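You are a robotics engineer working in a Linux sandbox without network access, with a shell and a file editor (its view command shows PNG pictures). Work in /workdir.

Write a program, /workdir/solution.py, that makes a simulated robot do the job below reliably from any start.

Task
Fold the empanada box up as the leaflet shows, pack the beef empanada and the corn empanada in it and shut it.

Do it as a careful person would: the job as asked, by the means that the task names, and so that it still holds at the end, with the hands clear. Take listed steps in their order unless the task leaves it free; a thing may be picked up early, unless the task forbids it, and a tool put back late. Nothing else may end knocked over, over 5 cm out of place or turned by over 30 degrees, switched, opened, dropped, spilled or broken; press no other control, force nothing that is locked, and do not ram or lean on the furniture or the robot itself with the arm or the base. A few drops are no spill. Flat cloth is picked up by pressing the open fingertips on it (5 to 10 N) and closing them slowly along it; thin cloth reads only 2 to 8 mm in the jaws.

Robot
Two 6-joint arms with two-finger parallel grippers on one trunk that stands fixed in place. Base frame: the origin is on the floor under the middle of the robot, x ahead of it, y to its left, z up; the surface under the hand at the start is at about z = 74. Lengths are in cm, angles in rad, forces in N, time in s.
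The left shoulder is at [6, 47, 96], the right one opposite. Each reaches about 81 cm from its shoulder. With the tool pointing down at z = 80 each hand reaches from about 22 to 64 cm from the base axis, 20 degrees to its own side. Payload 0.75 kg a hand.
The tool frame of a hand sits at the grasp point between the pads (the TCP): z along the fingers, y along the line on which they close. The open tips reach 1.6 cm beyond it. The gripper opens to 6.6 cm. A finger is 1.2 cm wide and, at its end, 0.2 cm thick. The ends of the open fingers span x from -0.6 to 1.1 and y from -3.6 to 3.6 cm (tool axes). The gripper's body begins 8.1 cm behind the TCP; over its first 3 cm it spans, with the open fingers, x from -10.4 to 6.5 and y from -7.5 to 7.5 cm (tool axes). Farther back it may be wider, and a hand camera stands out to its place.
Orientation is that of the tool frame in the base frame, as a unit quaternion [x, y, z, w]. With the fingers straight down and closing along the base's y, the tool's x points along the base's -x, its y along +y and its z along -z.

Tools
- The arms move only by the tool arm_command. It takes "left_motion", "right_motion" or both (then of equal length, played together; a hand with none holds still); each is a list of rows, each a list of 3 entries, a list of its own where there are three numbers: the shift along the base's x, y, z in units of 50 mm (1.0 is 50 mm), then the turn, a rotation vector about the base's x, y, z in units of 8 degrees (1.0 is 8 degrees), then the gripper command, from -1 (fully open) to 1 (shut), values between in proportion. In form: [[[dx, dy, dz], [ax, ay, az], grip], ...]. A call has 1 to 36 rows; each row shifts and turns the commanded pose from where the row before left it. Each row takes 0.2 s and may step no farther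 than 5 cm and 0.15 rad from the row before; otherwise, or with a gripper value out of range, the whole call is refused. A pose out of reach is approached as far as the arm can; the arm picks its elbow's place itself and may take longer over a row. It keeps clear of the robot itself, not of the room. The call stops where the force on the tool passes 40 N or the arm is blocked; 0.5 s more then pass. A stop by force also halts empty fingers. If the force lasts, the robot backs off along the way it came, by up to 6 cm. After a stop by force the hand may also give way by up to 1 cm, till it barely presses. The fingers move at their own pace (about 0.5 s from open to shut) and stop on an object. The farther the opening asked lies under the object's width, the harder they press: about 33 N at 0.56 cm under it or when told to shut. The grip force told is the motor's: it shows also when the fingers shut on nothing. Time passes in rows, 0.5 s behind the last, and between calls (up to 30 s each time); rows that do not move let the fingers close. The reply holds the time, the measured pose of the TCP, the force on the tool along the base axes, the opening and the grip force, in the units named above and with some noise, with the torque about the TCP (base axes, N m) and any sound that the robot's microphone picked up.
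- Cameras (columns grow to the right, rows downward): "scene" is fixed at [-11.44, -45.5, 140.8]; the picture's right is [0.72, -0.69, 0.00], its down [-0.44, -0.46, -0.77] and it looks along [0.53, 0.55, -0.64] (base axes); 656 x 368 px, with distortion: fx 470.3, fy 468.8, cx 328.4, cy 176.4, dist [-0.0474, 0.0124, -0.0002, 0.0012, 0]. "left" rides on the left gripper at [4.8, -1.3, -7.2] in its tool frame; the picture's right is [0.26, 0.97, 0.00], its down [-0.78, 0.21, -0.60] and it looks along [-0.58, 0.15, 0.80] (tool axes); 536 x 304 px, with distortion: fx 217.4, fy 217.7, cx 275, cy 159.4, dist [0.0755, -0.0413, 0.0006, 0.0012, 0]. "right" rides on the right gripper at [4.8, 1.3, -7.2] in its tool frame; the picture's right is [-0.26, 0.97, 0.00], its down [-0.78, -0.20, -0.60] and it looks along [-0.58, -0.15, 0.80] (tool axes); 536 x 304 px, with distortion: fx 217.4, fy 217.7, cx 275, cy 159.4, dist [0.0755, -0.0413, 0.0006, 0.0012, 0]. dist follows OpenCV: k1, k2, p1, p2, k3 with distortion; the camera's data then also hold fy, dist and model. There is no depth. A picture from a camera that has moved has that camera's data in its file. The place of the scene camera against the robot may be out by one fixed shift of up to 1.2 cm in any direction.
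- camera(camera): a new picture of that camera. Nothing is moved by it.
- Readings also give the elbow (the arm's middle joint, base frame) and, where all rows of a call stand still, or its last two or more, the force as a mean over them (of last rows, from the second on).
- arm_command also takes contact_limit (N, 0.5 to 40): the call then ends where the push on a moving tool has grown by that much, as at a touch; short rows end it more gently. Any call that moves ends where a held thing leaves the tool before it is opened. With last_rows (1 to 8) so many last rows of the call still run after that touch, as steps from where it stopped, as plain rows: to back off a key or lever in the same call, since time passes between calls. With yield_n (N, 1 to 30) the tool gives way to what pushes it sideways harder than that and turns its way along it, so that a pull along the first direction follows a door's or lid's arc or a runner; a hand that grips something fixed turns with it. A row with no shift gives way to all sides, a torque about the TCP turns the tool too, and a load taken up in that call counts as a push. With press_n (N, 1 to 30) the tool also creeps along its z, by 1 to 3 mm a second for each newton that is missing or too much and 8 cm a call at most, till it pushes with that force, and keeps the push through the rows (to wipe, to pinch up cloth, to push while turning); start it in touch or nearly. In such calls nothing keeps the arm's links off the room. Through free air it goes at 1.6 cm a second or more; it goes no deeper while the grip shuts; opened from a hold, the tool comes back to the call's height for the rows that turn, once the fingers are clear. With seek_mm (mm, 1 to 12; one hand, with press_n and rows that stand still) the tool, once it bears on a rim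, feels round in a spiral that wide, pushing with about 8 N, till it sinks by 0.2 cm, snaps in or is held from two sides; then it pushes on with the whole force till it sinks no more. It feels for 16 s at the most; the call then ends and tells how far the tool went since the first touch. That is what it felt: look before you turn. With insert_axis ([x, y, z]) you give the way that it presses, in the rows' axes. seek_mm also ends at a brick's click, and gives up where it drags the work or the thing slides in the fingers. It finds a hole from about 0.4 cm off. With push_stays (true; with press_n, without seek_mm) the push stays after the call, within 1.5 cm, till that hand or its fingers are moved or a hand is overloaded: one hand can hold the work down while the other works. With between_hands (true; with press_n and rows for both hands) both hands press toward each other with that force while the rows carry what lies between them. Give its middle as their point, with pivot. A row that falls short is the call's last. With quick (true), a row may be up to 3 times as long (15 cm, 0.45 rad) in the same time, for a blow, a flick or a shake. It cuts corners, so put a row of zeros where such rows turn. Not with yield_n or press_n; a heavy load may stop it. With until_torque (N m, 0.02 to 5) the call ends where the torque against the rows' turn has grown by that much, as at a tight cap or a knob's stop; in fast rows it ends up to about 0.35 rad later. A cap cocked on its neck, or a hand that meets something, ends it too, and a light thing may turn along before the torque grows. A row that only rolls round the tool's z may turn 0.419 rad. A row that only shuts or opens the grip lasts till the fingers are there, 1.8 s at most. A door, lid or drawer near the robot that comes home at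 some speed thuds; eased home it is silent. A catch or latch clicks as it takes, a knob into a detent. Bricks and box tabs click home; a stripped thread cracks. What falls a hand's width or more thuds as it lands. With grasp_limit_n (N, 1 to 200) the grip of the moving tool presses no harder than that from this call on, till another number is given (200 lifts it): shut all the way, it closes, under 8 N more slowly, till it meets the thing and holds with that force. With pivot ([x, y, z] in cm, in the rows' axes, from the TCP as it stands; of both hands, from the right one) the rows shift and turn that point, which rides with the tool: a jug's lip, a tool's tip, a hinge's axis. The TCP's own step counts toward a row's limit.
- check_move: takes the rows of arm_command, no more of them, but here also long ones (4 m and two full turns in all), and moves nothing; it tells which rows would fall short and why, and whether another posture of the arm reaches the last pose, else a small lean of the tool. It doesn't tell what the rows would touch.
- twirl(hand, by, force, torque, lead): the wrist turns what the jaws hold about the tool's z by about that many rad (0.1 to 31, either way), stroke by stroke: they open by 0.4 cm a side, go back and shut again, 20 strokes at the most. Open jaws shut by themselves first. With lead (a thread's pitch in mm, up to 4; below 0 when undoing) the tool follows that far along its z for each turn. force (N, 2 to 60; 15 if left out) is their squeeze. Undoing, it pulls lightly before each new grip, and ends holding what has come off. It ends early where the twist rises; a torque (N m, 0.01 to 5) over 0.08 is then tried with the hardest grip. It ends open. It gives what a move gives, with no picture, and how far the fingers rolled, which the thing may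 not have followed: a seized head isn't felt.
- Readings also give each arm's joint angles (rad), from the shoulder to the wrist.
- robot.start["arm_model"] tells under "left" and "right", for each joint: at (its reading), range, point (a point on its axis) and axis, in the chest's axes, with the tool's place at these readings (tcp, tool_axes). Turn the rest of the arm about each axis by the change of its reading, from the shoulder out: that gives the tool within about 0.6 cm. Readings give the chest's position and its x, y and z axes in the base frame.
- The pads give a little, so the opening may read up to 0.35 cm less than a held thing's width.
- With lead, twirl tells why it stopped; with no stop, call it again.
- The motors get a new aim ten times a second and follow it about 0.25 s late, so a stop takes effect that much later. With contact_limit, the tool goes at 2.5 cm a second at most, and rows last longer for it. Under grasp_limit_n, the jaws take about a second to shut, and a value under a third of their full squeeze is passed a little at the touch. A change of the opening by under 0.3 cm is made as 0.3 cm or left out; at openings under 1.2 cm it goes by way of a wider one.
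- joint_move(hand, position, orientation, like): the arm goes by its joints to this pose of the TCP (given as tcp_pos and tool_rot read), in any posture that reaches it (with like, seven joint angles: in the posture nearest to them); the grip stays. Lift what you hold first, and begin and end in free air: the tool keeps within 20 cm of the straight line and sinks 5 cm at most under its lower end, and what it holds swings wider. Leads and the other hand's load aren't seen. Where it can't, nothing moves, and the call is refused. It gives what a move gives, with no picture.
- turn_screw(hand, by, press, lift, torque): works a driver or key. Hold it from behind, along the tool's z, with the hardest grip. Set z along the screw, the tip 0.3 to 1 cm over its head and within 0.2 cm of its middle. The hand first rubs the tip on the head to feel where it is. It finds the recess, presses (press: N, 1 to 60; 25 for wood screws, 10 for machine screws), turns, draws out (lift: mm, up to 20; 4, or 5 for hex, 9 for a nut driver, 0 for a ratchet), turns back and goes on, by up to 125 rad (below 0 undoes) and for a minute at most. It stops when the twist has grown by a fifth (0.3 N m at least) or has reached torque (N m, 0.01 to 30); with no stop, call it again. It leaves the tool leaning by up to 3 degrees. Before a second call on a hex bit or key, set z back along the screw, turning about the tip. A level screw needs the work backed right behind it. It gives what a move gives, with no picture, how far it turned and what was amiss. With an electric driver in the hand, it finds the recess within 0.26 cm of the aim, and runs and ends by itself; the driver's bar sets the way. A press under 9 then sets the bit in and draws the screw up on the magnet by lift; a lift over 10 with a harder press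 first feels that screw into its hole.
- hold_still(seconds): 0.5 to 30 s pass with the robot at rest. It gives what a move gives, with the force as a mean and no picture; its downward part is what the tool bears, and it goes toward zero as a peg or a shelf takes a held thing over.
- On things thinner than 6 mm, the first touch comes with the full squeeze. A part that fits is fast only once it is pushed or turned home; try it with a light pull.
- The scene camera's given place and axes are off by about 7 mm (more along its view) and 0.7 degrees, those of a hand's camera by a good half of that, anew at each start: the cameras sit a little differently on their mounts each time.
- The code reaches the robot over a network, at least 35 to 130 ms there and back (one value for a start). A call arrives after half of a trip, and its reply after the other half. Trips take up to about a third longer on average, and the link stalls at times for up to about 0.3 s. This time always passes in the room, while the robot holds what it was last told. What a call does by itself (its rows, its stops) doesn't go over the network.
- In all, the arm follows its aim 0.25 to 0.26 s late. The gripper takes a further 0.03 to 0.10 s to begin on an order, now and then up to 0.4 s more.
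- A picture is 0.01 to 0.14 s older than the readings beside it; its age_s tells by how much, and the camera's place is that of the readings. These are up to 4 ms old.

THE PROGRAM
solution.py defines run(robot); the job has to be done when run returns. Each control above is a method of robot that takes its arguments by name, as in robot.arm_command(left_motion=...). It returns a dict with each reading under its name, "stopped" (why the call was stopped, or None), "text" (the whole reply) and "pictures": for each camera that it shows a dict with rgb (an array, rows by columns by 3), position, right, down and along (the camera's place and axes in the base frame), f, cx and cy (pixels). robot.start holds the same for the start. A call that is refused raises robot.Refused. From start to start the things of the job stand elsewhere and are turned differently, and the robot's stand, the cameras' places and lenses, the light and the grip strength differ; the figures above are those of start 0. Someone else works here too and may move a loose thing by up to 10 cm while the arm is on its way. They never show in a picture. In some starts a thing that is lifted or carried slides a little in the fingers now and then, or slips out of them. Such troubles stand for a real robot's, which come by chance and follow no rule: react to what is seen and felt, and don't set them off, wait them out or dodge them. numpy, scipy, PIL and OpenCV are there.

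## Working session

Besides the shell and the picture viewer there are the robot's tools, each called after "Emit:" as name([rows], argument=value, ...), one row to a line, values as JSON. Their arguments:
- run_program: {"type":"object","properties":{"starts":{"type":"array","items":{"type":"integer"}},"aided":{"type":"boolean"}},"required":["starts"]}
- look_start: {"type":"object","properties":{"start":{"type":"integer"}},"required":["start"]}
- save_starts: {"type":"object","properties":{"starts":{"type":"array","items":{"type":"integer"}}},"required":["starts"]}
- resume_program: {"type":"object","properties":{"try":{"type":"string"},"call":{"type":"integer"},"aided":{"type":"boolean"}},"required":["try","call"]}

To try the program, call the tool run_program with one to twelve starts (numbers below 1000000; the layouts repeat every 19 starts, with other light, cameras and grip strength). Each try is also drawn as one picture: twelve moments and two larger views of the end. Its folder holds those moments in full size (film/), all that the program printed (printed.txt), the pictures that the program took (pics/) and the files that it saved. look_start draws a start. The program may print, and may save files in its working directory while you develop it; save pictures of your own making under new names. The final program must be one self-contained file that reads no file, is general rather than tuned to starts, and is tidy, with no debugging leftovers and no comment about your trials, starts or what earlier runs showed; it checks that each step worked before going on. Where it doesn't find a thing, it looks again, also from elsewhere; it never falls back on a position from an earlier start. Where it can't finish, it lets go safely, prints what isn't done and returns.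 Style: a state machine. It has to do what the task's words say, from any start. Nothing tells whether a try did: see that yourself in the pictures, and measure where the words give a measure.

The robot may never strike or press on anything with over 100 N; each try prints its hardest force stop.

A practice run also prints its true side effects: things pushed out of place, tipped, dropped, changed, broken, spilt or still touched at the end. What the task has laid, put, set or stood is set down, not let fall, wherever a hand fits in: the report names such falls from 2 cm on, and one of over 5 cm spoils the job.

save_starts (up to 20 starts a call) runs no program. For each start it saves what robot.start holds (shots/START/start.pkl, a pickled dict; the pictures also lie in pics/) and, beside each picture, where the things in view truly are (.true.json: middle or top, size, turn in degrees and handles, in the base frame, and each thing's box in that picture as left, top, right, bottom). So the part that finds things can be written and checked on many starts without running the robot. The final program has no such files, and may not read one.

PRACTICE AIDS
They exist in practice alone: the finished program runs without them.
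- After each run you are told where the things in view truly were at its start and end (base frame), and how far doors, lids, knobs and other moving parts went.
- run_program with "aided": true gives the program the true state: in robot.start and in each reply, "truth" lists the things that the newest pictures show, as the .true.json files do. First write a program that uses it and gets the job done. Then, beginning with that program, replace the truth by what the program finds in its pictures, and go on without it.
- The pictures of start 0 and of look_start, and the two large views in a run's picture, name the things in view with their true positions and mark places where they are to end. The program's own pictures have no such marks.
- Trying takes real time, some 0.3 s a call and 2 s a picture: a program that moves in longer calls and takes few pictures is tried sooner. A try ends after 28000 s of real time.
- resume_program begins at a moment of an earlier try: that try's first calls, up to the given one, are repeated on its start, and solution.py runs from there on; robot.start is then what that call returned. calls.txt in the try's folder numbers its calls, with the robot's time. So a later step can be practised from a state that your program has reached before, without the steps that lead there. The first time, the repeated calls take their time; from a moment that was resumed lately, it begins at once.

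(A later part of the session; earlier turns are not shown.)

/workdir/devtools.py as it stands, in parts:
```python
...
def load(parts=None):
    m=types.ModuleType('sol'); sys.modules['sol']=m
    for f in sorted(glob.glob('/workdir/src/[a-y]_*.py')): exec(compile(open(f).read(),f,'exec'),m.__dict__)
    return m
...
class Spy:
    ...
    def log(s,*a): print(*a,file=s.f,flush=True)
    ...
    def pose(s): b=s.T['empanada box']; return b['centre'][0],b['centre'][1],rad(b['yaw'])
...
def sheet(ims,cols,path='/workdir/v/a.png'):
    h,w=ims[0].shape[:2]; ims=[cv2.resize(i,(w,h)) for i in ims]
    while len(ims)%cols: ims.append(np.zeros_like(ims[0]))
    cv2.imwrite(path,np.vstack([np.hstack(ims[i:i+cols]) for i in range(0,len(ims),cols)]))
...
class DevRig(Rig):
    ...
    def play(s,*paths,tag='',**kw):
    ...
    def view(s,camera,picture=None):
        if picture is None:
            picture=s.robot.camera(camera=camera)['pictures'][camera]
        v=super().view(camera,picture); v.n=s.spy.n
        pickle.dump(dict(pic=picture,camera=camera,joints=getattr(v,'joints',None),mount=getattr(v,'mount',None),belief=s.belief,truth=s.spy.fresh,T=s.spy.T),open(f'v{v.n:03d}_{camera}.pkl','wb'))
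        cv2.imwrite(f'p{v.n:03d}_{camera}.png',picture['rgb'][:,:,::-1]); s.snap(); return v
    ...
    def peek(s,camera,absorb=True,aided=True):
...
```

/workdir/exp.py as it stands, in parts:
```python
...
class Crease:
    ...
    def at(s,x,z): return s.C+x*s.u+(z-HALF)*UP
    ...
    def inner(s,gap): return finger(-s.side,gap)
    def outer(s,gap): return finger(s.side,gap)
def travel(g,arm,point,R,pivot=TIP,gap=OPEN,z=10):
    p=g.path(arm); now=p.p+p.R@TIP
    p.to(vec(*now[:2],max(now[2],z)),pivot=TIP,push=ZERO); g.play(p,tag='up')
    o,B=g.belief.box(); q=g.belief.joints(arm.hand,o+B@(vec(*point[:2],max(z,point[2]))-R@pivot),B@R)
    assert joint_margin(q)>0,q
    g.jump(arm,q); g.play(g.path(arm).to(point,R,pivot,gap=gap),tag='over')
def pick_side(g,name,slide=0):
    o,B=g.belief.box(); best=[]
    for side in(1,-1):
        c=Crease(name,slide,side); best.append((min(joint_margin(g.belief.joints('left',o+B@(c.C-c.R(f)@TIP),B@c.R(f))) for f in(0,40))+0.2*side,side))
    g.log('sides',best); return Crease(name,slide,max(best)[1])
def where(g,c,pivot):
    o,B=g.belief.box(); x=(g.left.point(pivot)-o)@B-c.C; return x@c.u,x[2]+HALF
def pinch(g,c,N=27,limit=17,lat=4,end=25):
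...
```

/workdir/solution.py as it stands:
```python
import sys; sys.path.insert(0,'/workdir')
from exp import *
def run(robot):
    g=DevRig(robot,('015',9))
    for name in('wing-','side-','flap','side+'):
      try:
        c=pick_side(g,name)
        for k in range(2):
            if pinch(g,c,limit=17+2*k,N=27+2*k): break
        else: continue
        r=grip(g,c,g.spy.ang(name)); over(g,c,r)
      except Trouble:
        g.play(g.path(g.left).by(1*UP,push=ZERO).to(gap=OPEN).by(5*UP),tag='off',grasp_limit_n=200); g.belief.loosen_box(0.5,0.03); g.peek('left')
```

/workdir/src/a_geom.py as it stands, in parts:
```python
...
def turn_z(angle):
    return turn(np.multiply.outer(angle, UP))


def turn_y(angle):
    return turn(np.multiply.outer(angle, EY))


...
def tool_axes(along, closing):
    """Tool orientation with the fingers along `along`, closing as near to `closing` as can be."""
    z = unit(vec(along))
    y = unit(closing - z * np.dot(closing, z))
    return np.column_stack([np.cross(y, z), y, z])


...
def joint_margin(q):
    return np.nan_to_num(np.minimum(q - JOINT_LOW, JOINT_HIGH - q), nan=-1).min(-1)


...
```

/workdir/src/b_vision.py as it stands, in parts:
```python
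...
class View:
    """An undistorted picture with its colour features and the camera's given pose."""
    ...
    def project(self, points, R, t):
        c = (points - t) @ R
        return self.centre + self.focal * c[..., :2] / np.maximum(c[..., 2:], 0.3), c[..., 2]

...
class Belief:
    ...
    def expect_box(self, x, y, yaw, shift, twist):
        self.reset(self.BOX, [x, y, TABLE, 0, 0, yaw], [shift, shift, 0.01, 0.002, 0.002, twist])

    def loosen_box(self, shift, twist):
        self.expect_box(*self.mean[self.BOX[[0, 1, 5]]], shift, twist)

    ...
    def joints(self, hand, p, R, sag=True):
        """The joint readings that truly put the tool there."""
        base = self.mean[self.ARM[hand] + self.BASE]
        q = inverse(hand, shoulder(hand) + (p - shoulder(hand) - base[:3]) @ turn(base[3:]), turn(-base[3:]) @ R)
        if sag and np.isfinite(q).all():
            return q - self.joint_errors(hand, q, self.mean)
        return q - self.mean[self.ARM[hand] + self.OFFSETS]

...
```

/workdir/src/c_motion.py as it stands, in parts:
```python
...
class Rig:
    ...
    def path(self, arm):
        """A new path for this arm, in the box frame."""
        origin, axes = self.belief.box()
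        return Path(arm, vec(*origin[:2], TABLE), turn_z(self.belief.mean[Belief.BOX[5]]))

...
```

```bash
cd /workdir && ./ll | sed -e ':a;N;$!ba;s/\n      tips/ tips/g'
```

```text
/workdir/runs/018_start18
sides [(np.float64(0.5070224392414844), 1), (np.float64(0.10396532719062723), -1)]
10 up |l e[-0.01,0.02,-0.01] 0.2 F[1,0,2] | 38.2,20.7,-20 
12 over |l e[-0.04,-0.19,0.15] 0.3 F[1,1,2] | 38.2,20.7,-20 
13 look left 63/64 d [-0.02, -0.02, 0.05] [0.0, 0.0, -0.1] sd [0.07, 0.08, 0.11] box [38.1, 20.8] -19.9 | 38.2,20.7,-20  | 
14 press |l e[-0.24,-0.13,-0.09] 1.1 F[-1,-0,25] | 38.2,20.7,-20  tips in -2.41,0.21 out 4.19,0.04
15 squeeze |l e[-0.06,-0.16,-0.08] 0.9 F[1,1,23] o5.88/15 | 38.1,20.7,-20  tips in -2.22,0.21 out 3.65,0.04
16 phi8 |l e[0.06,-0.14,-0.06] 0.3 F[-10,-0,25] o5.79/14 | 38.1,20.7,-20 W-=16 tips in -2.23,0.25 out 3.50,1.04
17 phi16 |l e[0.04,-0.13,-0.03] 0.3 F[-12,-2,24] o5.64/15 | 38.1,20.7,-20 W-=29 tips in -2.20,0.29 out 3.23,1.83
18 phi25 |l e[0.87,-0.12,-0.54] 2.0 F[0,-0,5] o2.46/0 | 38.1,20.8,-20 W-=16 tips in -1.60,0.39 out 0.66,1.35
19 release |l e[0,0,-0.09] 0.1 F[4,1,-3] | 38.4,20.6,-21 
20 look left 35/36 d [-0.39, -0.15, 0.03] [-0.0, 0.0, 0.6] sd [0.07, 0.12, 0.12] box [38.2, 20.8] -20.4 | 38.4,20.6,-21  | 
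21 up |l e[-0.13,0.04,-0.11] 0.3 F[-0,-0,-3] | 38.4,20.6,-21 
23 over |l e[0.01,-0.03,-0.04] 0.2 F[2,1,2] | 38.4,20.6,-21 
24 look left 45/46 d [0.01, 0.04, 0.04] [0.1, -0.0, 0.0] sd [0.08, 0.09, 0.11] box [38.2, 20.8] -20.5 | 38.4,20.6,-21  | 
25 press |l e[-0.15,-0.13,-0.03] 0.9 F[2,2,21] | 38.4,20.6,-21  tips in -2.50,0.28 out 4.09,0.07
26 squeeze |l e[-0.13,-0.17,-0.03] 1.1 F[2,2,27] o5.58/16 | 38.3,20.6,-20  tips in -2.01,0.26 out 3.57,0.11
27 phi8 |l e[0.01,-0.16,-0.06] 0.4 F[-11,-1,30] o5.34/14 | 38.3,20.6,-20 W-=31 tips in -1.90,0.26 out 3.39,0.98
28 phi16 |l e[0.1,-0.16,-0.04] 1.0 F[-11,-2,28] o5.13/16 | 38.3,20.6,-20 W-=44 tips in -1.90,0.30 out 3.06,1.63
29 phi25 |l e[-0.09,-0.13,-0.17] 0.4 F[-12,-1,22] o4.08/8 | 38.4,20.5,-21 W-=55 tips in -1.33,0.35 out 2.38,2.06
30 release |l e[0.08,-0.07,0.08] 0.3 F[4,1,-2] | 39.7,20.0,-22 W-=25
31 look left 5/38 d [-0.13, -0.18, -0.0] [-0.0, -0.0, 0.4] sd [0.46, 0.22, 0.12] box [38.2, 20.8] -20.5 | 39.7,20.0,-22  | 
32 down |l e[0.1,-0.06,0.16] 0.6 F[1,0,5] | 39.7,20.0,-22 W-=17
33 close47 |l e[-0.1,0.02,0.19] 0.2 F[-1,-0,-2] o1.11/0 | 39.1,20.5,-20 W-=24
34 close90 |l e[-0.13,0.02,0.02] 0.2 F[-4,-0,2] | 39.1,20.5,-20 
35 look left 25/25 d [-0.61, -0.11, 0.01] [-0.0, 0.1, 0.4] sd [0.09, 0.12, 0.11] box [38.2, 20.8] -20.5 | 39.1,20.5,-20  | 
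36 over |l e[-0,0.02,-0.17] 0.4 F[-5,-1,2] | 39.1,20.5,-20 
37 look left 12/12 d [-0.32, 0.01, 0.05] [0.0, 0.1, 0.6] sd [0.31, 0.2, 0.17] box [38.2, 20.8] -20.5 | 39.1,20.5,-20  | 
38 land |l e[-0.25,-0.04,-0.02] 0.6 F[-8,-0,16] o3.15/0 | 39.2,20.4,-21 
39 flat |l e[-0.17,-0.01,-0.02] 0.3 F[1,-0,14] o1.62/0 | 39.3,20.4,-21 
40 look left 29/30 d [-0.72, -0.1, 0.05] [-0.0, 0.1, 1.0] sd [0.13, 0.09, 0.11] box [38.2, 20.8] -20.5 | 39.3,20.4,-21  | 
41 free |l e[-0.13,-0.04,-0.15] 0.4 F[1,-0,-2] | 40.5,20.0,-22 
42 look left 14/73 d [-0.07, -0.09, -0.01] [-0.1, 0.0, 0.1] sd [0.24, 0.2, 0.11] box [38.2, 20.8] -20.5 | 40.5,20.0,-22  | 
sides [(np.float64(0.541202971427575), 1), (np.float64(0.1469596879143088), -1)]
43 up |l e[-0.11,-0.05,-0.16] 0.3 F[-1,-0,-4] | 40.5,20.0,-22 
45 over |l e[0.06,0.03,-0.14] 0.3 F[0,0,1] | 40.5,20.0,-22 
46 look left 24/111 d [0.04, -0.21, -0.01] [-0.0, -0.0, 0.6] sd [0.39, 0.17, 0.13] box [38.2, 20.8] -20.5 | 40.5,20.0,-22  | 
47 press |l e[-0.2,0.04,-0.05] 0.6 F[1,-2,23] | 40.5,20.0,-22  tips in -1.62,0.25 out 4.97,0.02
48 squeeze |l e[0.21,0.25,0.04] 0.4 F[5,-2,21] o3.6/15 | 39.7,20.5,-22  tips in -0.54,0.28 out 3.06,0.14
49 phi8 |l e[-0.05,0.27,0.08] 0.4 F[-13,5,31] o3.36/16 | 39.7,20.5,-22 S-=7 tips in -0.37,0.39 out 2.96,0.84
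50 release |l e[0,0,-0] 0.0 F[-1,-0,-2] o3.84/0 | 40.1,20.4,-21 S-=0 Ef-=0.5 Eb-=0.5 stopped in row 2 (left hand): the force on the tool passed its limit at 40 N (the readings are from after the stop); the commanded pose is now th
51 off |l e[0.25,-0.1,0.57] 1.1 F[-1,1,-3] | 40.7,20.1,-21 
52 look left 133/141 d [-2.28, -0.52, 0.04] [-0.1, 0.1, 0.8] sd [0.08, 0.13, 0.09] box [40.1, 20.4] -21.1 | 40.7,20.1,-21  | 
sides [(np.float64(0.6768018470571338), 1), (np.float64(-0.016035153394499624), -1)]
53 up |l e[0.3,-0.13,0.48] 1.0 F[0,-0,-2] | 40.7,20.1,-21 
55 over |l e[-0.01,-0.19,0.2] 0.3 F[1,-0,1] | 40.7,20.1,-21 
56 look left 69/73 d [-0.03, 0.19, 0.0] [0.0, -0.1, -0.1] sd [0.12, 0.08, 0.13] box [40.1, 20.3] -21.1 | 40.7,20.1,-21  | 
57 press |l e[-0.23,0.08,-0.09] 0.2 F[3,2,20] | 40.7,20.1,-21  tips in -2.62,0.21 out 3.94,-0.08
58 squeeze |l e[-0.23,-0.06,-0.08] 0.2 F[1,2,19] o6.21/15 | 40.8,20.2,-21  tips in -2.59,0.21 out 3.62,-0.06
59 phi8 |l e[-0.49,-2.25,-0.45] 2.5 F[2,-1,14] | 40.9,20.5,-21 Fl=2.0 tips in -1.76,0.25 out -1.76,0.25
60 release |l e[-0.01,0.07,0.11] 0.3 F[-5,-3,1] | 40.9,20.4,-21 
61 look left 61/67 d [0.14, -0.29, -0.04] [-0.1, -0.0, -0.3] sd [0.13, 0.07, 0.13] box [40.2, 20.5] -20.9 | 40.9,20.4,-21  | 
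62 up |l e[-0.2,-0.12,-0.19] 0.3 F[0,-0,-2] | 40.9,20.4,-21 
64 over |l e[-0.14,-0,-0.02] 0.2 F[2,2,2] | 40.9,20.4,-21 
65 look left 71/77 d [0.0, 0.0, 0.0] [-0.0, -0.0, -0.0] sd [0.11, 0.08, 0.12] box [40.2, 20.5] -20.9 | 40.9,20.4,-21  | 
66 press |l e[-0.26,0.01,-0.12] 0.3 F[2,2,25] | 40.9,20.4,-21  tips in -2.70,0.18 out 3.86,-0.12
67 squeeze |l e[-0.26,-0.09,-0.12] 0.3 F[2,1,25] o6.33/15 | 40.9,20.5,-21 Fl=2.1 tips in -2.67,0.17 out 3.65,-0.11
68 phi8 |l e[-0.27,-0.06,-0.06] 0.4 F[3,7,16] o6.18/15 | 40.9,20.5,-21 Fl=21 tips in -2.66,0.25 out 3.46,1.10
69 phi16 |l e[-0.39,-0.97,-0.36] 1.0 F[1,3,9] o3.45/0 | 40.7,19.9,-21 Fl=8 tips in -2.32,0.30 out 1.01,1.22
70 release |l e[-0.06,-0.12,-0.06] 0.2 F[-4,-1,1] | 40.5,19.5,-21 
71 look left 40/45 d [0.03, 1.05, 0.02] [0.1, 0.0, -0.2] sd [0.17, 0.07, 0.13] box [40.0, 19.8] -20.6 | 40.5,19.5,-21  | 
sides [(np.float64(0.2516268151151105), 1), (np.float64(-0.15288100573810035), -1)]
72 up |l e[-0.02,-0.07,-0.25] 0.4 F[-1,0,-3] | 40.5,19.5,-21 
74 over |l e[-0.13,-0.22,0.06] 0.1 F[1,-0,2] | 40.5,19.5,-21 
75 look left 82/90 d [0.04, -0.03, -0.12] [-0.2, 0.1, -0.1] sd [0.07, 0.1, 0.08] box [39.9, 19.8] -20.5 | 40.5,19.5,-21  | 
76 press |l e[-0.08,-0,-0.18] 0.7 F[2,-0,18] | 40.5,19.5,-21  tips in -1.91,0.12 out 4.68,-0.12
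77 squeeze |l e[-0.11,0,-0.18] 0.8 F[2,-1,18] o6.36/15 | 40.5,19.5,-21 S+=0.6 tips in -1.82,0.12 out 4.54,-0.08
78 phi8 |l e[-1.45,0.04,-0.31] 2.7 F[-2,2,19] o2.88/1 | 40.4,19.5,-20 S+=0.7 tips in -1.54,0.15 out 1.33,0.43
79 release |l e[-0.05,-0.02,0.05] 0.4 F[-7,2,2] | 40.4,19.5,-21 
80 look left 77/85 d [0.14, -0.01, -0.04] [-0.1, -0.0, -0.2] sd [0.07, 0.12, 0.08] box [39.8, 19.9] -20.4 | 40.4,19.5,-21  | 
81 up |l e[-0.07,-0.07,0.05] 0.1 F[-1,-0,-3] | 40.4,19.5,-21 
83 over |l e[0.04,-0,0.26] 0.3 F[1,-0,2] | 40.4,19.5,-21 
84 look left 86/92 d [0.02, -0.02, -0.07] [-0.1, 0.0, -0.1] sd [0.06, 0.11, 0.07] box [39.8, 19.9] -20.3 | 40.4,19.5,-21  | 
85 press |l e[0.02,0.13,-0.22] 0.6 F[4,-1,19] | 40.4,19.5,-21  tips in -1.81,0.08 out 4.79,-0.16
86 squeeze |l e[-0.03,0.14,-0.22] 0.5 F[-1,1,18] o6.36/15 | 40.4,19.5,-21  tips in -1.75,0.08 out 4.61,-0.16
87 phi8 |l e[-1.83,0.13,-0.37] 3.3 F[-4,2,21] o2.16/3 | 40.3,19.5,-20 S+=0 tips in -1.49,0.11 out 0.67,0.29
88 release |l e[-0.25,0.18,-0.1] 0.2 F[-7,1,2] | 40.5,19.3,-21 
89 look left 83/90 d [-0.19, 0.17, -0.05] [-0.0, -0.0, 0.0] sd [0.06, 0.12, 0.06] box [39.9, 19.7] -20.3 | 40.5,19.3,-21  | 
```

View /workdir/runs/018_start18/film.png

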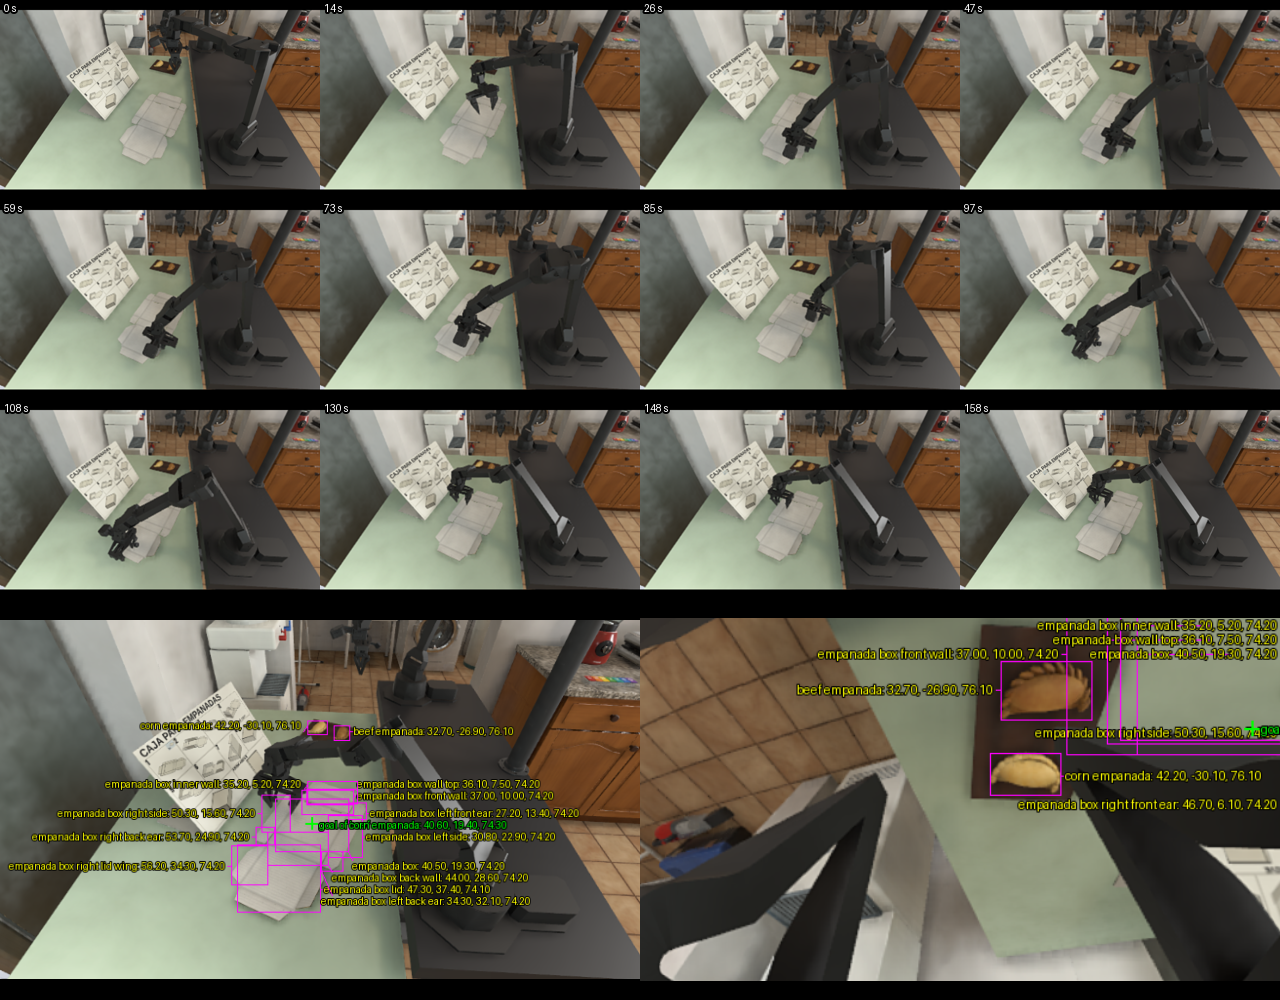

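```bash
cd /workdir
cat runs/012_start8/solution.py; cut -c1-200 runs/012_start8/log.txt | head -60
```

```text
import sys; sys.path.insert(0,'/workdir')
from ctl import *
def run(robot):
    d=Ctl(robot); c,B=d.box(); yaw=d.T['empanada box']['yaw']; L,R=d.L,d.Rr
    P=lambda x,y,z:c+B@A([x,y,z]); TIP=(0,0,1.6); LOW=(0,-3.3,1.6); R.at=A(LOW)
    az=yaw-90; up=A([0,0,1]); u=-B[:,1]; x=-1; W=3.6; C=P(x,26.45,0)
    d.jm(L,P(x,15,12),tool(az+180,30,0)); d.jm(R,P(x,29,12),tool(az,25,90))
    d.go('L above',L,P(x,18,2),g=-1,piv=TIP)
    d.go('L down',L,P(x,18,0.4),piv=TIP,step=0.7)
    d.go('L press',L,f=(0,0,-22),n=3)
    push=9
    d.go('R above',R,C-u*(W+1.3)+2*up,tool(az,20,90),-1,piv=LOW,f=(0,0,0))
    d.go('R down',R,C-u*(W+1.3)-0.1*up,piv=LOW,step=0.7)
    z=R.tip(LOW)[2]-74; d.log('z',z); C=C+z*up
    d.go('R light',R,C-u*(W+1.3),piv=LOW,step=0.7)
    d.go('R in',R,C-u*(W-0.7),piv=LOW,step=0.3)
    s=(R.tip(LOW)-C)@u+W; d.log('s',s); C=C+s*u
    d.play('push',{R:d.line(R,C-u*W,piv=LOW,n=4,f=u*push),L:d.line(L,n=4,f=-u*push*0.5-22*up)})
    d.pic('right')
    def arc(a0,a1,n,Rt,along,normal,off=0):
        out=[]
        for t in rad(np.linspace(a0,a1,n+1)[1:]):
            e=-u*np.cos(t)+up*np.sin(t); m=u*np.sin(t)+up*np.cos(t)
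            out.append((C+W*e+off*Rt[:,2]-Rt@A(LOW),Rt,-1,-e*along+m*normal*min(1,t/0.2)))
        return out
    d.play('lift',{R:arc(0,20,4,R.aR,push,3)})
    d.play('lift',{R:arc(20,35,3,R.aR,push,3)})
    d.go('rel',R,n=4,f=(0,0,0))
    d.go('R back',R,R.aim(LOW)-1.5*u,piv=LOW)
    d.pic('right')
    a0=d.T['empanada box lid flap']['now']; Rt=tool(az,35,90)
    d.go('under',R,C-u*(W+1)+0.2*up,Rt,piv=LOW,step=1)
    p=arc(a0,a0,1,Rt,0,0,off=0.9)[0]
    d.go('under',R,p[0],step=0.5)
    for a1 in (60,90,110,130,150):
        d.play(f'fold{a1}',{R:arc(a0,a1,6,Rt,1,2,off=0.9)})
        if a1 in(90,130): d.pic('right')
        d.play('back',{R:arc(a1,a1-45,5,Rt,0,0,off=0.9)}); a0=a1-45
    d.pic('right')
    d.go('wait',R,n=36)
    d.go('wait',R,n=36)
3 L above |l e[0.01, -0.08, -0.01] 0.1 F[-2, 4, 3] | box [32.3, 15.6, 74.1] y173 t0 
4 L down |l e[-0.11, 0.2, -0.47] 0.6 F[-3, 5, 7] | box [32.4, 15.4, 74.2] y173 t0 
5 L press |l e[-0.16, 0.25, -0.4] 0.5 F[1, 1, 25] | box [32.4, 15.4, 74.2] y173 t0 
6 R above |r e[-0.02, -0.01, -0.14] 0.5 F[-3, -4, 2] | box [32.4, 15.4, 74.2] y173 t0 
7 R down |r e[0.0, -0.15, -0.22] 0.5 F[-2, -1, 7] | box [32.4, 15.4, 74.2] y173 t0 
z 0.10418349348164213
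8 R light |r e[-0.03, -0.15, -0.09] 0.7 F[2, 2, -3] | box [32.4, 15.4, 74.2] y173 t0 
9 R in |r e[-0.05, 0.68, -0.0] 0.7 F[-4, -10, 7] | box [32.4, 15.4, 74.2] y173 t0 
s 0.0010177397908286423
10 push |r e[-0.11, -0.0, -0.04] 0.5 F[1, -8, 2] |l e[-0.17, 0.23, -0.39] 0.7 F[2, 7, 26] | box [32.4, 15.4, 74.2] y173 t0 
11 pic right box [32.4, 15.4, 74.2] y173 t0 
12 lift |r e[-0.07, 0.07, 0.4] 1.0 F[-1, -13, -4] | box [32.4, 15.4, 74.2] y173 t0 Flap=12
13 lift |r e[-0.04, 0.19, 0.35] 1.0 F[-2, -14, -2] | box [32.4, 15.4, 74.2] y173 t0 Flap=27
14 rel |r e[-0.05, -0.14, -0.13] 0.4 F[0, 1, -4] | box [32.4, 15.4, 74.2] y173 t0 Flap=8
15 R back |r e[-0.04, -0.04, -0.06] 0.4 F[3, 3, -2] | box [32.4, 15.4, 74.2] y173 t0 Flap=8
16 pic right box [32.4, 15.4, 74.2] y173 t0 Flap=8
17 under |r e[0.21, 0.03, -0.01] 0.9 F[0, 1, 2] | box [32.4, 15.4, 74.2] y173 t0 Flap=8
18 under |r e[-0.18, 0.68, -0.07] 0.7 F[-6, -13, 11] | box [32.4, 15.4, 74.2] y173 t0 Flap=14
19 fold60 |r e[-0.21, 0.42, 0.35] 0.5 F[1, -6, -5] | box [32.4, 15.4, 74.2] y173 t0 Flap=63
20 back |r e[0.14, -0.14, -0.09] 0.3 F[0, 2, 2] | box [32.4, 15.4, 74.2] y173 t0 Flap=29
21 fold90 |r e[0.13, 0.2, 0.24] 0.3 F[-2, -6, 2] | box [32.4, 15.4, 74.2] y173 t0 Flap=107
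22 pic right box [32.4, 15.4, 74.2] y173 t0 Flap=108
23 back |r e[0.2, -0.02, 0.02] 0.1 F[0, 1, 2] | box [32.4, 15.4, 74.2] y173 t0 Flap=55
24 fold110 |r e[0.02, 0.72, 0.0] 0.6 F[-11, -26, 13] | box [32.3, 15.4, 74.2] y173 t0 Flap=118
25 back |r e[0.02, -0.01, -0.05] 0.3 F[3, 3, -3] | box [32.3, 15.4, 74.2] y173 t0 Flap=81
26 fold130 |r e[-0.55, 1.39, -0.5] 0.4 F[3, 0, -1] | box [32.6, 15.8, 74.2] y174 t0 Flap=120 stopped in row 6 (right hand): the force on the tool passed its limit at 46 N (the readings are from after 
27 pic right box [32.6, 15.8, 74.2] y174 t0 Flap=120
28 back |r e[-0.34, -0.18, -0.93] 1.4 F[3, 3, -2] | box [32.7, 15.8, 74.2] y174 t0 Flap=94
29 fold150 |r e[-1.64, 0.68, -1.9] 2.7 F[-8, -29, 22] | box [33.8, 16.9, 74.2] y175 t0 Flap=65
30 back |r e[-0.18, -0.13, -0.82] 0.9 F[2, 4, -2] | box [33.7, 16.6, 74.2] y175 t0 Flap=65
31 pic right box [33.7, 16.6, 74.2] y175 t0 Flap=65
32 wait |r e[-0.15, -0.09, -0.87] 0.9 F[2, 3, -2] | box [33.7, 16.6, 74.2] y175 t0 Flap=65
33 wait |r e[-0.13, -0.06, -0.92] 0.9 F[1, 2, -2] | box [33.7, 16.6, 74.2] y175 t0 Flap=65
```

```bash
cd /workdir && python3 -c "
import cv2,numpy as np
from devtools import sheet
sheet([cv2.imread(f'shots/{i}/pics/000_scene.png') if True else 0 for i in (0,1,2,4,10,17)],2)
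" || ls shots/0/pics
```

```text
(no output)
```

View /workdir/v/a.png

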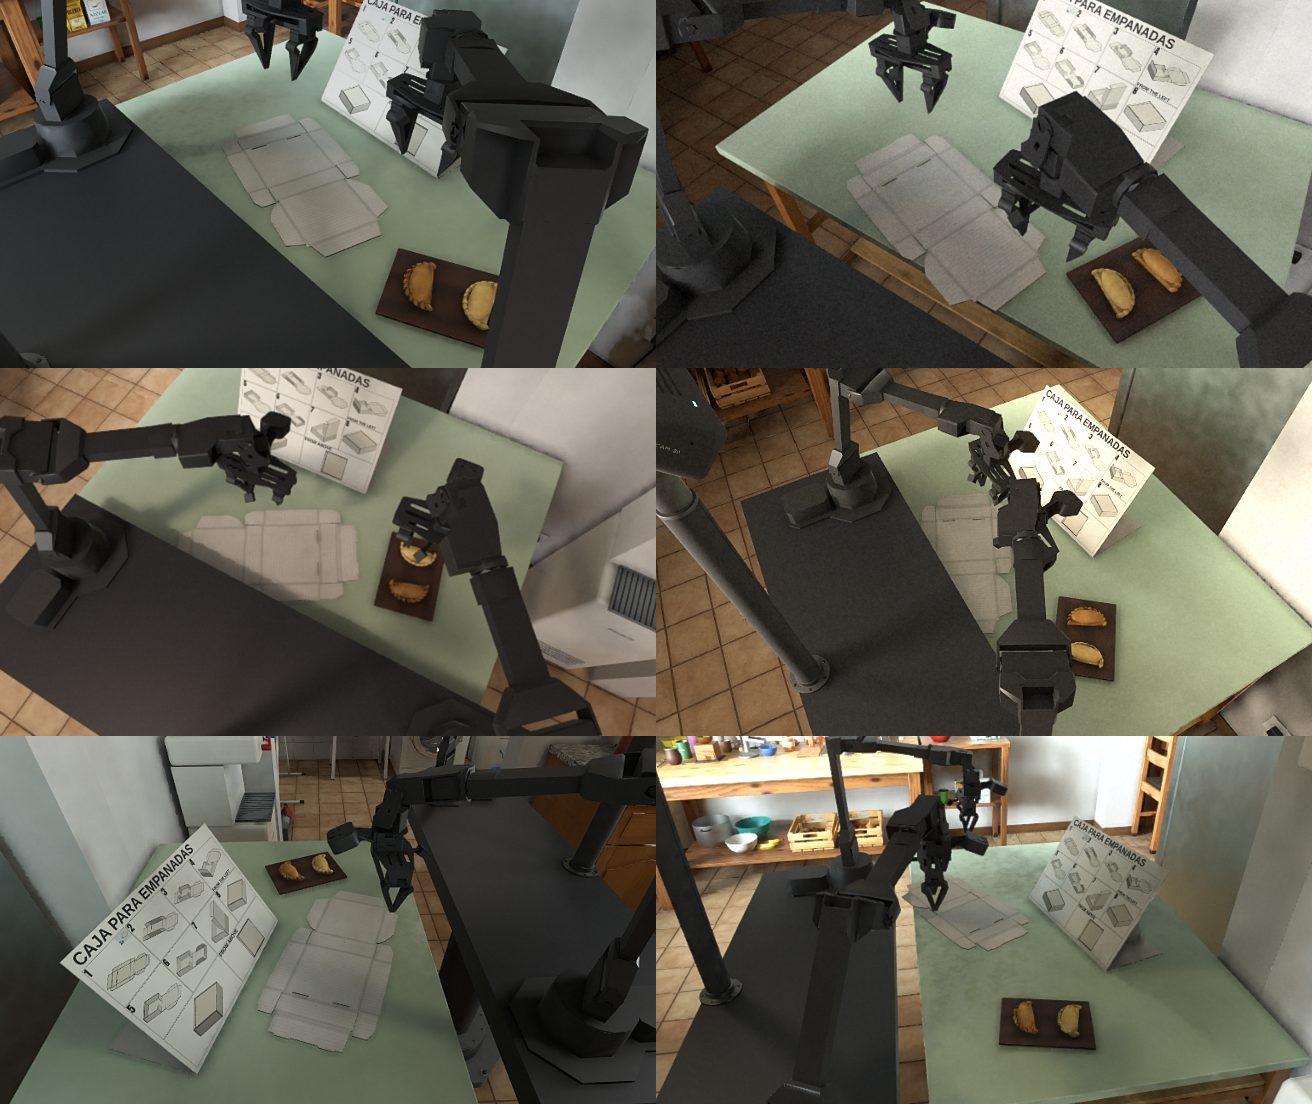

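```bash
cd /workdir && cat > solution.py <<'E'
import sys; sys.path.insert(0,'/workdir')
from exp import *
def trial(g,c,tilt=-2.6,lean=0,limit=17,N=27,lat=4,out=0.3,phi=7):
    L=g.left; gap=OPEN; R0=c.R
    R=lambda f:R0(f)@turn_y(rad(lean)); dx=EX*0.5*np.sign(lean)*np.sign((R(0)@EX)[2]+1e-9)*np.sign(lean)
    inn=lambda gp:c.inner(gp)-dx; outr=lambda gp:c.outer(gp)-dx
    g.play(g.path(L).to(c.at(c.W+out,2.0),R(-4),outr(gap),gap,ZERO),tag='.',grasp_limit_n=200); g.belief.loosen_box(0.5,0.02); g.peek('left')
    d=gap-c.W-out
    g.play(g.path(L).to(c.at(c.W+out,0.8),R(-4),outr(gap)).to(c.at(c.W+out,0.1),step=0.3).to(c.at(-d,0.3),R(tilt),inn(gap),push=-N*UP,rows=4),tag='.')
    g.play(g.path(L).to(gap=0,rows=3),tag='squeeze',grasp_limit_n=limit)
    x,_=where(g,c,inn(L.opening)); p=g.path(L); p.pivot=inn(L.opening)
    g.play(p.to(c.at(x,0.3),R(phi),push=-N*UP-lat*c.u,twist=0.035),tag=f'TRIAL tilt{tilt} lean{lean} lim{limit} N{N} lat{lat}')
    g.play(g.path(L).to(R=R(0),push=-8*UP,twist=0.06).to(gap=min(OPEN,L.opening+0.4),push=ZERO,rows=1).by(1.0*UP),tag='.',grasp_limit_n=200)
def run(robot):
    g=DevRig(robot,('015',9)); L=g.left
    c=pick_side(g,'side+'); travel(g,L,c.at(c.W+0.3,2.5),c.R(-4),c.outer(OPEN),OPEN)
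    for kw in(dict(),dict(limit=10),dict(tilt=-4.5,lat=0),dict(lean=15),dict(lean=-15),dict(limit=24,N=30,lat=0),dict(limit=10,lat=9,N=30)):
        try: trial(g,c,**kw)
        except Trouble: g.play(g.path(L).by(1.5*UP,push=ZERO),tag='off',grasp_limit_n=200)
    for (x,y),cl,N,a in(((0,0),EX,5,-30),((0,9.9),EX,5,30),((0,28.2),EX,5,30),((0,28.2),EX,12,-30),((-10.4,-10.2),EY,5,20)):
        try:
            R=tool_axes(-UP,-cl if cl is EX else cl); gap=OPEN if cl is EX else 4.5
            o,B=g.belief.box()
            if joint_margin(g.belief.joints('left',o+B@vec(x,y,2),B@R))<0.4: R=R@turn_z(np.pi)
            travel(g,L,vec(x,y,3),R,gap=gap); g.belief.expect_box(*g.spy.pose(),0.5,0.02); g.peek('left')
            g.play(g.path(L).to(vec(x,y,0.8)).to(vec(x,y,0.3),push=-N*UP,rows=3),tag='press')
            g.play(g.path(L).to(R=turn_z(rad(a))@R,twist=0.06).by(3*UP,push=ZERO),tag=f'TWIST {x} {y} N{N} {a}'); g.belief.expect_box(*g.spy.pose(),0.5,0.02)
        except (Trouble,AssertionError) as e: g.log('fail',e)
    R=g.path(L).R; g.play(g.path(L).to(vec(-10.4,0,1)).to(vec(-10.4,0,0.3),push=-5*UP,rows=3).by(vec(-3,8,0),step=1).by(8*UP,push=ZERO),tag='DRAG'); g.view('scene')
E
python3 mock.py 18 && grep -c . /tmp/mock/log.txt
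```

```text
mock ok 58.800000000000004 s
71
```

Emit:
resume_program(try="015_start18", call=9, aided=true)

```text
start 18: the program ran to its end; ended at 154 s after 75 calls; force stops 1, the hardest at 42 N; side effects: none; picture: runs/019_start18/film.png
truly, at the start (base frame, cm): empanada box middle [38.2, 20.7, 74.1], turned -20.0 degrees; beef empanada middle [32.7, -26.9, 76.1], turned 78.0 degrees; empanada box inside top [38.3, 20.9, 74.3], turned -20.0 degrees; corn empanada middle [42.2, -30.1, 76.1], turned 63.0 degrees; serving board middle [37.4, -28.5, 74.4], turned 71.0 degrees; empanada box front wall middle [34.8, 11.4, 74.1], turned to -0.0 degrees (shut 90.0, open 0.0); empanada box left front ear middle [25.0, 14.7, 74.1], turned to -0.0 degrees (shut 90.0, open 0.0); empanada box wall top middle [33.9, 8.9, 74.1], turned to -0.0 degrees (shut 90.0, open 0.0); empanada box left side middle [28.4, 24.3, 74.1], turned to 0.0 degrees (shut 90.0, open 0.0); empanada box inner wall middle [33.1, 6.5, 74.1], turned to 0.0 degrees (shut 90.0, open 0.0); empanada box right front ear middle [44.5, 7.6, 74.1], turned to -0.0 degrees (shut 90.0, open 0.0); empanada box right side middle [48.0, 17.1, 74.1], turned to 0.0 degrees (shut 90.0, open 0.0); empanada box back wall middle [41.6, 30.0, 74.1], turned to -0.0 degrees (shut 90.0, open 0.0); empanada box left back ear middle [31.9, 33.5, 74.1], turned to 0.0 degrees (shut 90.0, open 0.0); empanada box right back ear middle [51.4, 26.4, 74.1], turned to 0.0 degrees (shut 90.0, open 0.0); empanada box lid middle [44.9, 38.8, 74.1], turned to 0.0 degrees (shut 90.0, open 0.0)
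truly, at the end (base frame, cm): empanada box middle [36.0, 20.9, 74.2], turned -21.0 degrees; beef empanada middle [32.7, -26.9, 76.1], turned 78.0 degrees; empanada box inside top [36.1, 21.1, 74.3], turned -21.0 degrees; corn empanada middle [42.2, -30.1, 76.1], turned 63.0 degrees; empanada box left back ear middle [29.8, 33.8, 74.2], turned to 0.0 degrees (shut 90.0, open 0.0); empanada box left side middle [26.3, 24.6, 74.2], turned to 0.1 degrees (shut 90.0, open 0.0); empanada box left lid wing middle [34.1, 42.6, 74.2], turned to 0.0 degrees (shut 90.0, open 0.0); empanada box back wall middle [39.5, 30.2, 74.2], turned to -0.0 degrees (shut 90.0, open 0.0); empanada box lid middle [42.8, 39.0, 74.1], turned to 0.0 degrees (shut 90.0, open 0.0); empanada box front wall middle [32.5, 11.6, 74.2], turned to 0.0 degrees (shut 90.0, open 0.0); empanada box right back ear middle [49.2, 26.5, 74.2], turned to 0.4 degrees (shut 90.0, open 0.0); empanada box lid flap middle [46.0, 47.4, 74.2], turned to 0.0 degrees (shut 90.0, open 0.0); empanada box wall top middle [31.6, 9.2, 74.2], turned to -0.0 degrees (shut 90.0, open 0.0); empanada box right side middle [45.8, 17.2, 74.2], turned to 0.7 degrees (shut 90.0, open 0.0); serving board middle [37.4, -28.5, 74.4], turned 71.0 degrees; empanada box right lid wing middle [51.7, 35.9, 74.2], turned to 0.0 degrees (shut 90.0, open 0.0)
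truly, parts that move: empanada box front wall turns from 90 (shut) to 0 (open) degrees: -0 at the start, -0 to 0.2 on the way, 0 at the end; empanada box left front ear turns from 90 (shut) to 0 (open) degrees: -0 at the start, -0 to 0.1 on the way, 0.1 at the end; empanada box wall top turns from 90 (shut) to 0 (open) degrees: -0 at the start, -0 to -0 on the way, -0 at the end; empanada box left side turns from 90 (shut) to 0 (open) degrees: 0 at the start, 0 to 0.1 on the way, 0.1 at the end; empanada box inner wall turns from 90 (shut) to 0 (open) degrees: 0 at the start, 0 to 0 on the way, -0 at the end; empanada box right front ear turns from 90 (shut) to 0 (open) degrees: -0 at the start, -0 to 0.6 on the way, 0.5 at the end; empanada box right side turns from 90 (shut) to 0 (open) degrees: 0 at the start, 0 to 0.7 on the way, 0.7 at the end; empanada box back wall turns from 90 (shut) to 0 (open) degrees: -0 at the start, -0 to -0 on the way, -0 at the end
```

```bash
cd /workdir && ./ll | grep -v -E '^[0-9]+ (\.|look|up|over) '
```

```text
/workdir/runs/019_start18
sides [(np.float64(0.2902087490354359), 1), (np.float64(-0.11256404548832744), -1)]
16 squeeze |l e[-0.01,-0.14,-0.18] 1.1 F[1,0,18] o6.33/16 | 38.3,20.7,-20 
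17 TRIAL tilt-2.6 lean0 lim17 N27 lat4 |l e[-2,-0.15,-0.37] 3.4 F[-7,2,23] o0.87/3 | 38.6,20.5,-20 S+=0.7
22 squeeze |l e[0.7,0.13,-0.15] 1.7 F[1,2,14] | 37.8,20.5,-20 
23 TRIAL tilt-2.6 lean0 lim10 N27 lat4 |l e[-0.76,0.21,-0.21] 2.2 F[11,-1,16] | 37.1,20.9,-20 
28 squeeze |l e[0.48,-0,-0.21] 1.2 F[-3,1,24] o5.37/14 | 37.5,20.7,-20 
29 TRIAL tilt-4.5 lean0 lim17 N27 lat0 |l e[-1.09,0.06,-0.35] 1.8 F[-6,1,20] o2.52/3 | 37.4,20.7,-20 
34 squeeze |l e[0.46,-0.31,-0.28] 2.3 F[1,1,14] | 37.7,20.4,-19 
35 TRIAL tilt-2.6 lean15 lim17 N27 lat4 |l e[-0.52,-0.15,-0.3] 1.3 F[10,-4,14] | 37.3,20.7,-20 
40 squeeze |l e[-0.04,0.09,-0.27] 1.1 F[-1,1,20] o6.36/15 | 37.4,20.7,-20 
41 TRIAL tilt-2.6 lean-15 lim17 N27 lat4 |l e[-1.82,0.1,-0.41] 3.4 F[-6,5,25] o2.1/3 | 37.4,20.7,-20 
46 squeeze |l e[0.44,0.06,-0.27] 1.9 F[7,-1,15] | 36.9,20.5,-19 Ef+=0.6
47 TRIAL tilt-2.6 lean0 lim24 N30 lat0 |l e[-0.42,0.13,-0.27] 0.8 F[9,-3,16] | 36.5,20.6,-19 
52 squeeze |l e[-0.05,-0.02,-0.26] 0.5 F[-0,1,22] o6.3/9 | 36.5,20.6,-19 
53 TRIAL tilt-2.6 lean0 lim10 N30 lat9 |l e[-1.54,-0.01,-0.3] 2.9 F[11,-1,20] o4.62/0 | 35.6,21.0,-19 S+=0.7
55 off |l e[0.34,-0.12,0.59] 1.2 F[5,-3,-3] o5.04/0 | 36.0,20.7,-20 Ef+=0.5
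60 press |l e[-0.2,0.06,-0.12] 0.3 F[1,0,6] | 36.0,20.7,-20 
61 TWIST 0 0 N5 -30 |l e[-0.22,-0.33,0.16] 0.3 F[-1,-0,-3] | 36.2,21.0,-21 
66 press |l e[-0.27,0.08,-0.09] 0.3 F[1,0,7] | 36.2,21.0,-21 
67 TWIST 0 9.9 N5 30 |l e[0.15,0.1,0.13] 0.5 F[-0,-0,-3] | 36.4,20.9,-20 
72 press |l e[-0.17,-0.16,-0.14] 0.5 F[1,1,7] | 36.4,20.9,-20 
73 TWIST 0 28.2 N5 30 |l e[-0.09,0.15,0.19] 0.2 F[-1,-1,-4] | 36.5,21.0,-20 
78 press |l e[-0.4,-0.22,-0.15] 0.7 F[-0,-1,12] | 36.5,21.0,-20 
79 TWIST 0 28.2 N12 -30 |l e[0.09,0,0.13] 0.3 F[0,1,-3] | 36.0,20.9,-21 
fail a move fell short
83 DRAG |l e[0.12,-0.16,0.38] 0.8 F[2,0,-3] o4.5/0 | 36.0,20.9,-21 
```

```bash
cd /workdir
cat > t9.py <<'E'
from devtools import *
def spheres(g=6.6):
    S=[]
    for s in(1,-1): S+=[(0.4,s*(g/2+0.2),0.6,0.8),(0.4,s*(g/2+0.5),-1.3,1.3),(0.4,s*(g/2+0.9),-3.8,1.7),(0.3,s*(g/2+1.3),-6.5,2.0),(0,s*5.2,-10,2.6),(0,s*1.8,-10,2.6)]
    return vec(S+[(-4.5,0,-12.5,2.6),(-8,0,-11,3.2),(4.2,0,-9,2.4),(0,0,-14,3.8),(0,0,-19,3.4)])
ims=[]
for i,h in((1,'left'),(2,'left'),(10,'left'),(2,'right'),(17,'left'),(0,'right')):
    st=pickle.load(open(f'shots/{i}/start.pkl','rb')); v=View(st['pictures']['scene']); p=vec(st[h+'_tcp_pos']); R=Rotation.from_quat(st[h+'_tool_rot']).as_matrix()
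    S_=spheres(); uv,d=v.project(p+S_[:,:3]@R.T,v.R,v.t); c=uv.mean(0); half=17*v.focal[0]/d.mean(); k=200/half
    M=np.float32([[k,0,200-k*c[0]],[0,k,200-k*c[1]]]); im=cv2.warpAffine((255*(v.rgb[...,::-1]/255)**0.55).astype(np.uint8),M,(400,400),flags=cv2.INTER_CUBIC)
    for u,dd,r in zip(uv,d,S_[:,3]): cv2.circle(im,tuple(((u-c)*k+200).astype(int).tolist()),int(r*v.focal[0]/dd*k),(0,255,255),1)
    ims.append(im)
sheet(ims,3)
E
python3 t9.py
```

```text
(no output)
```

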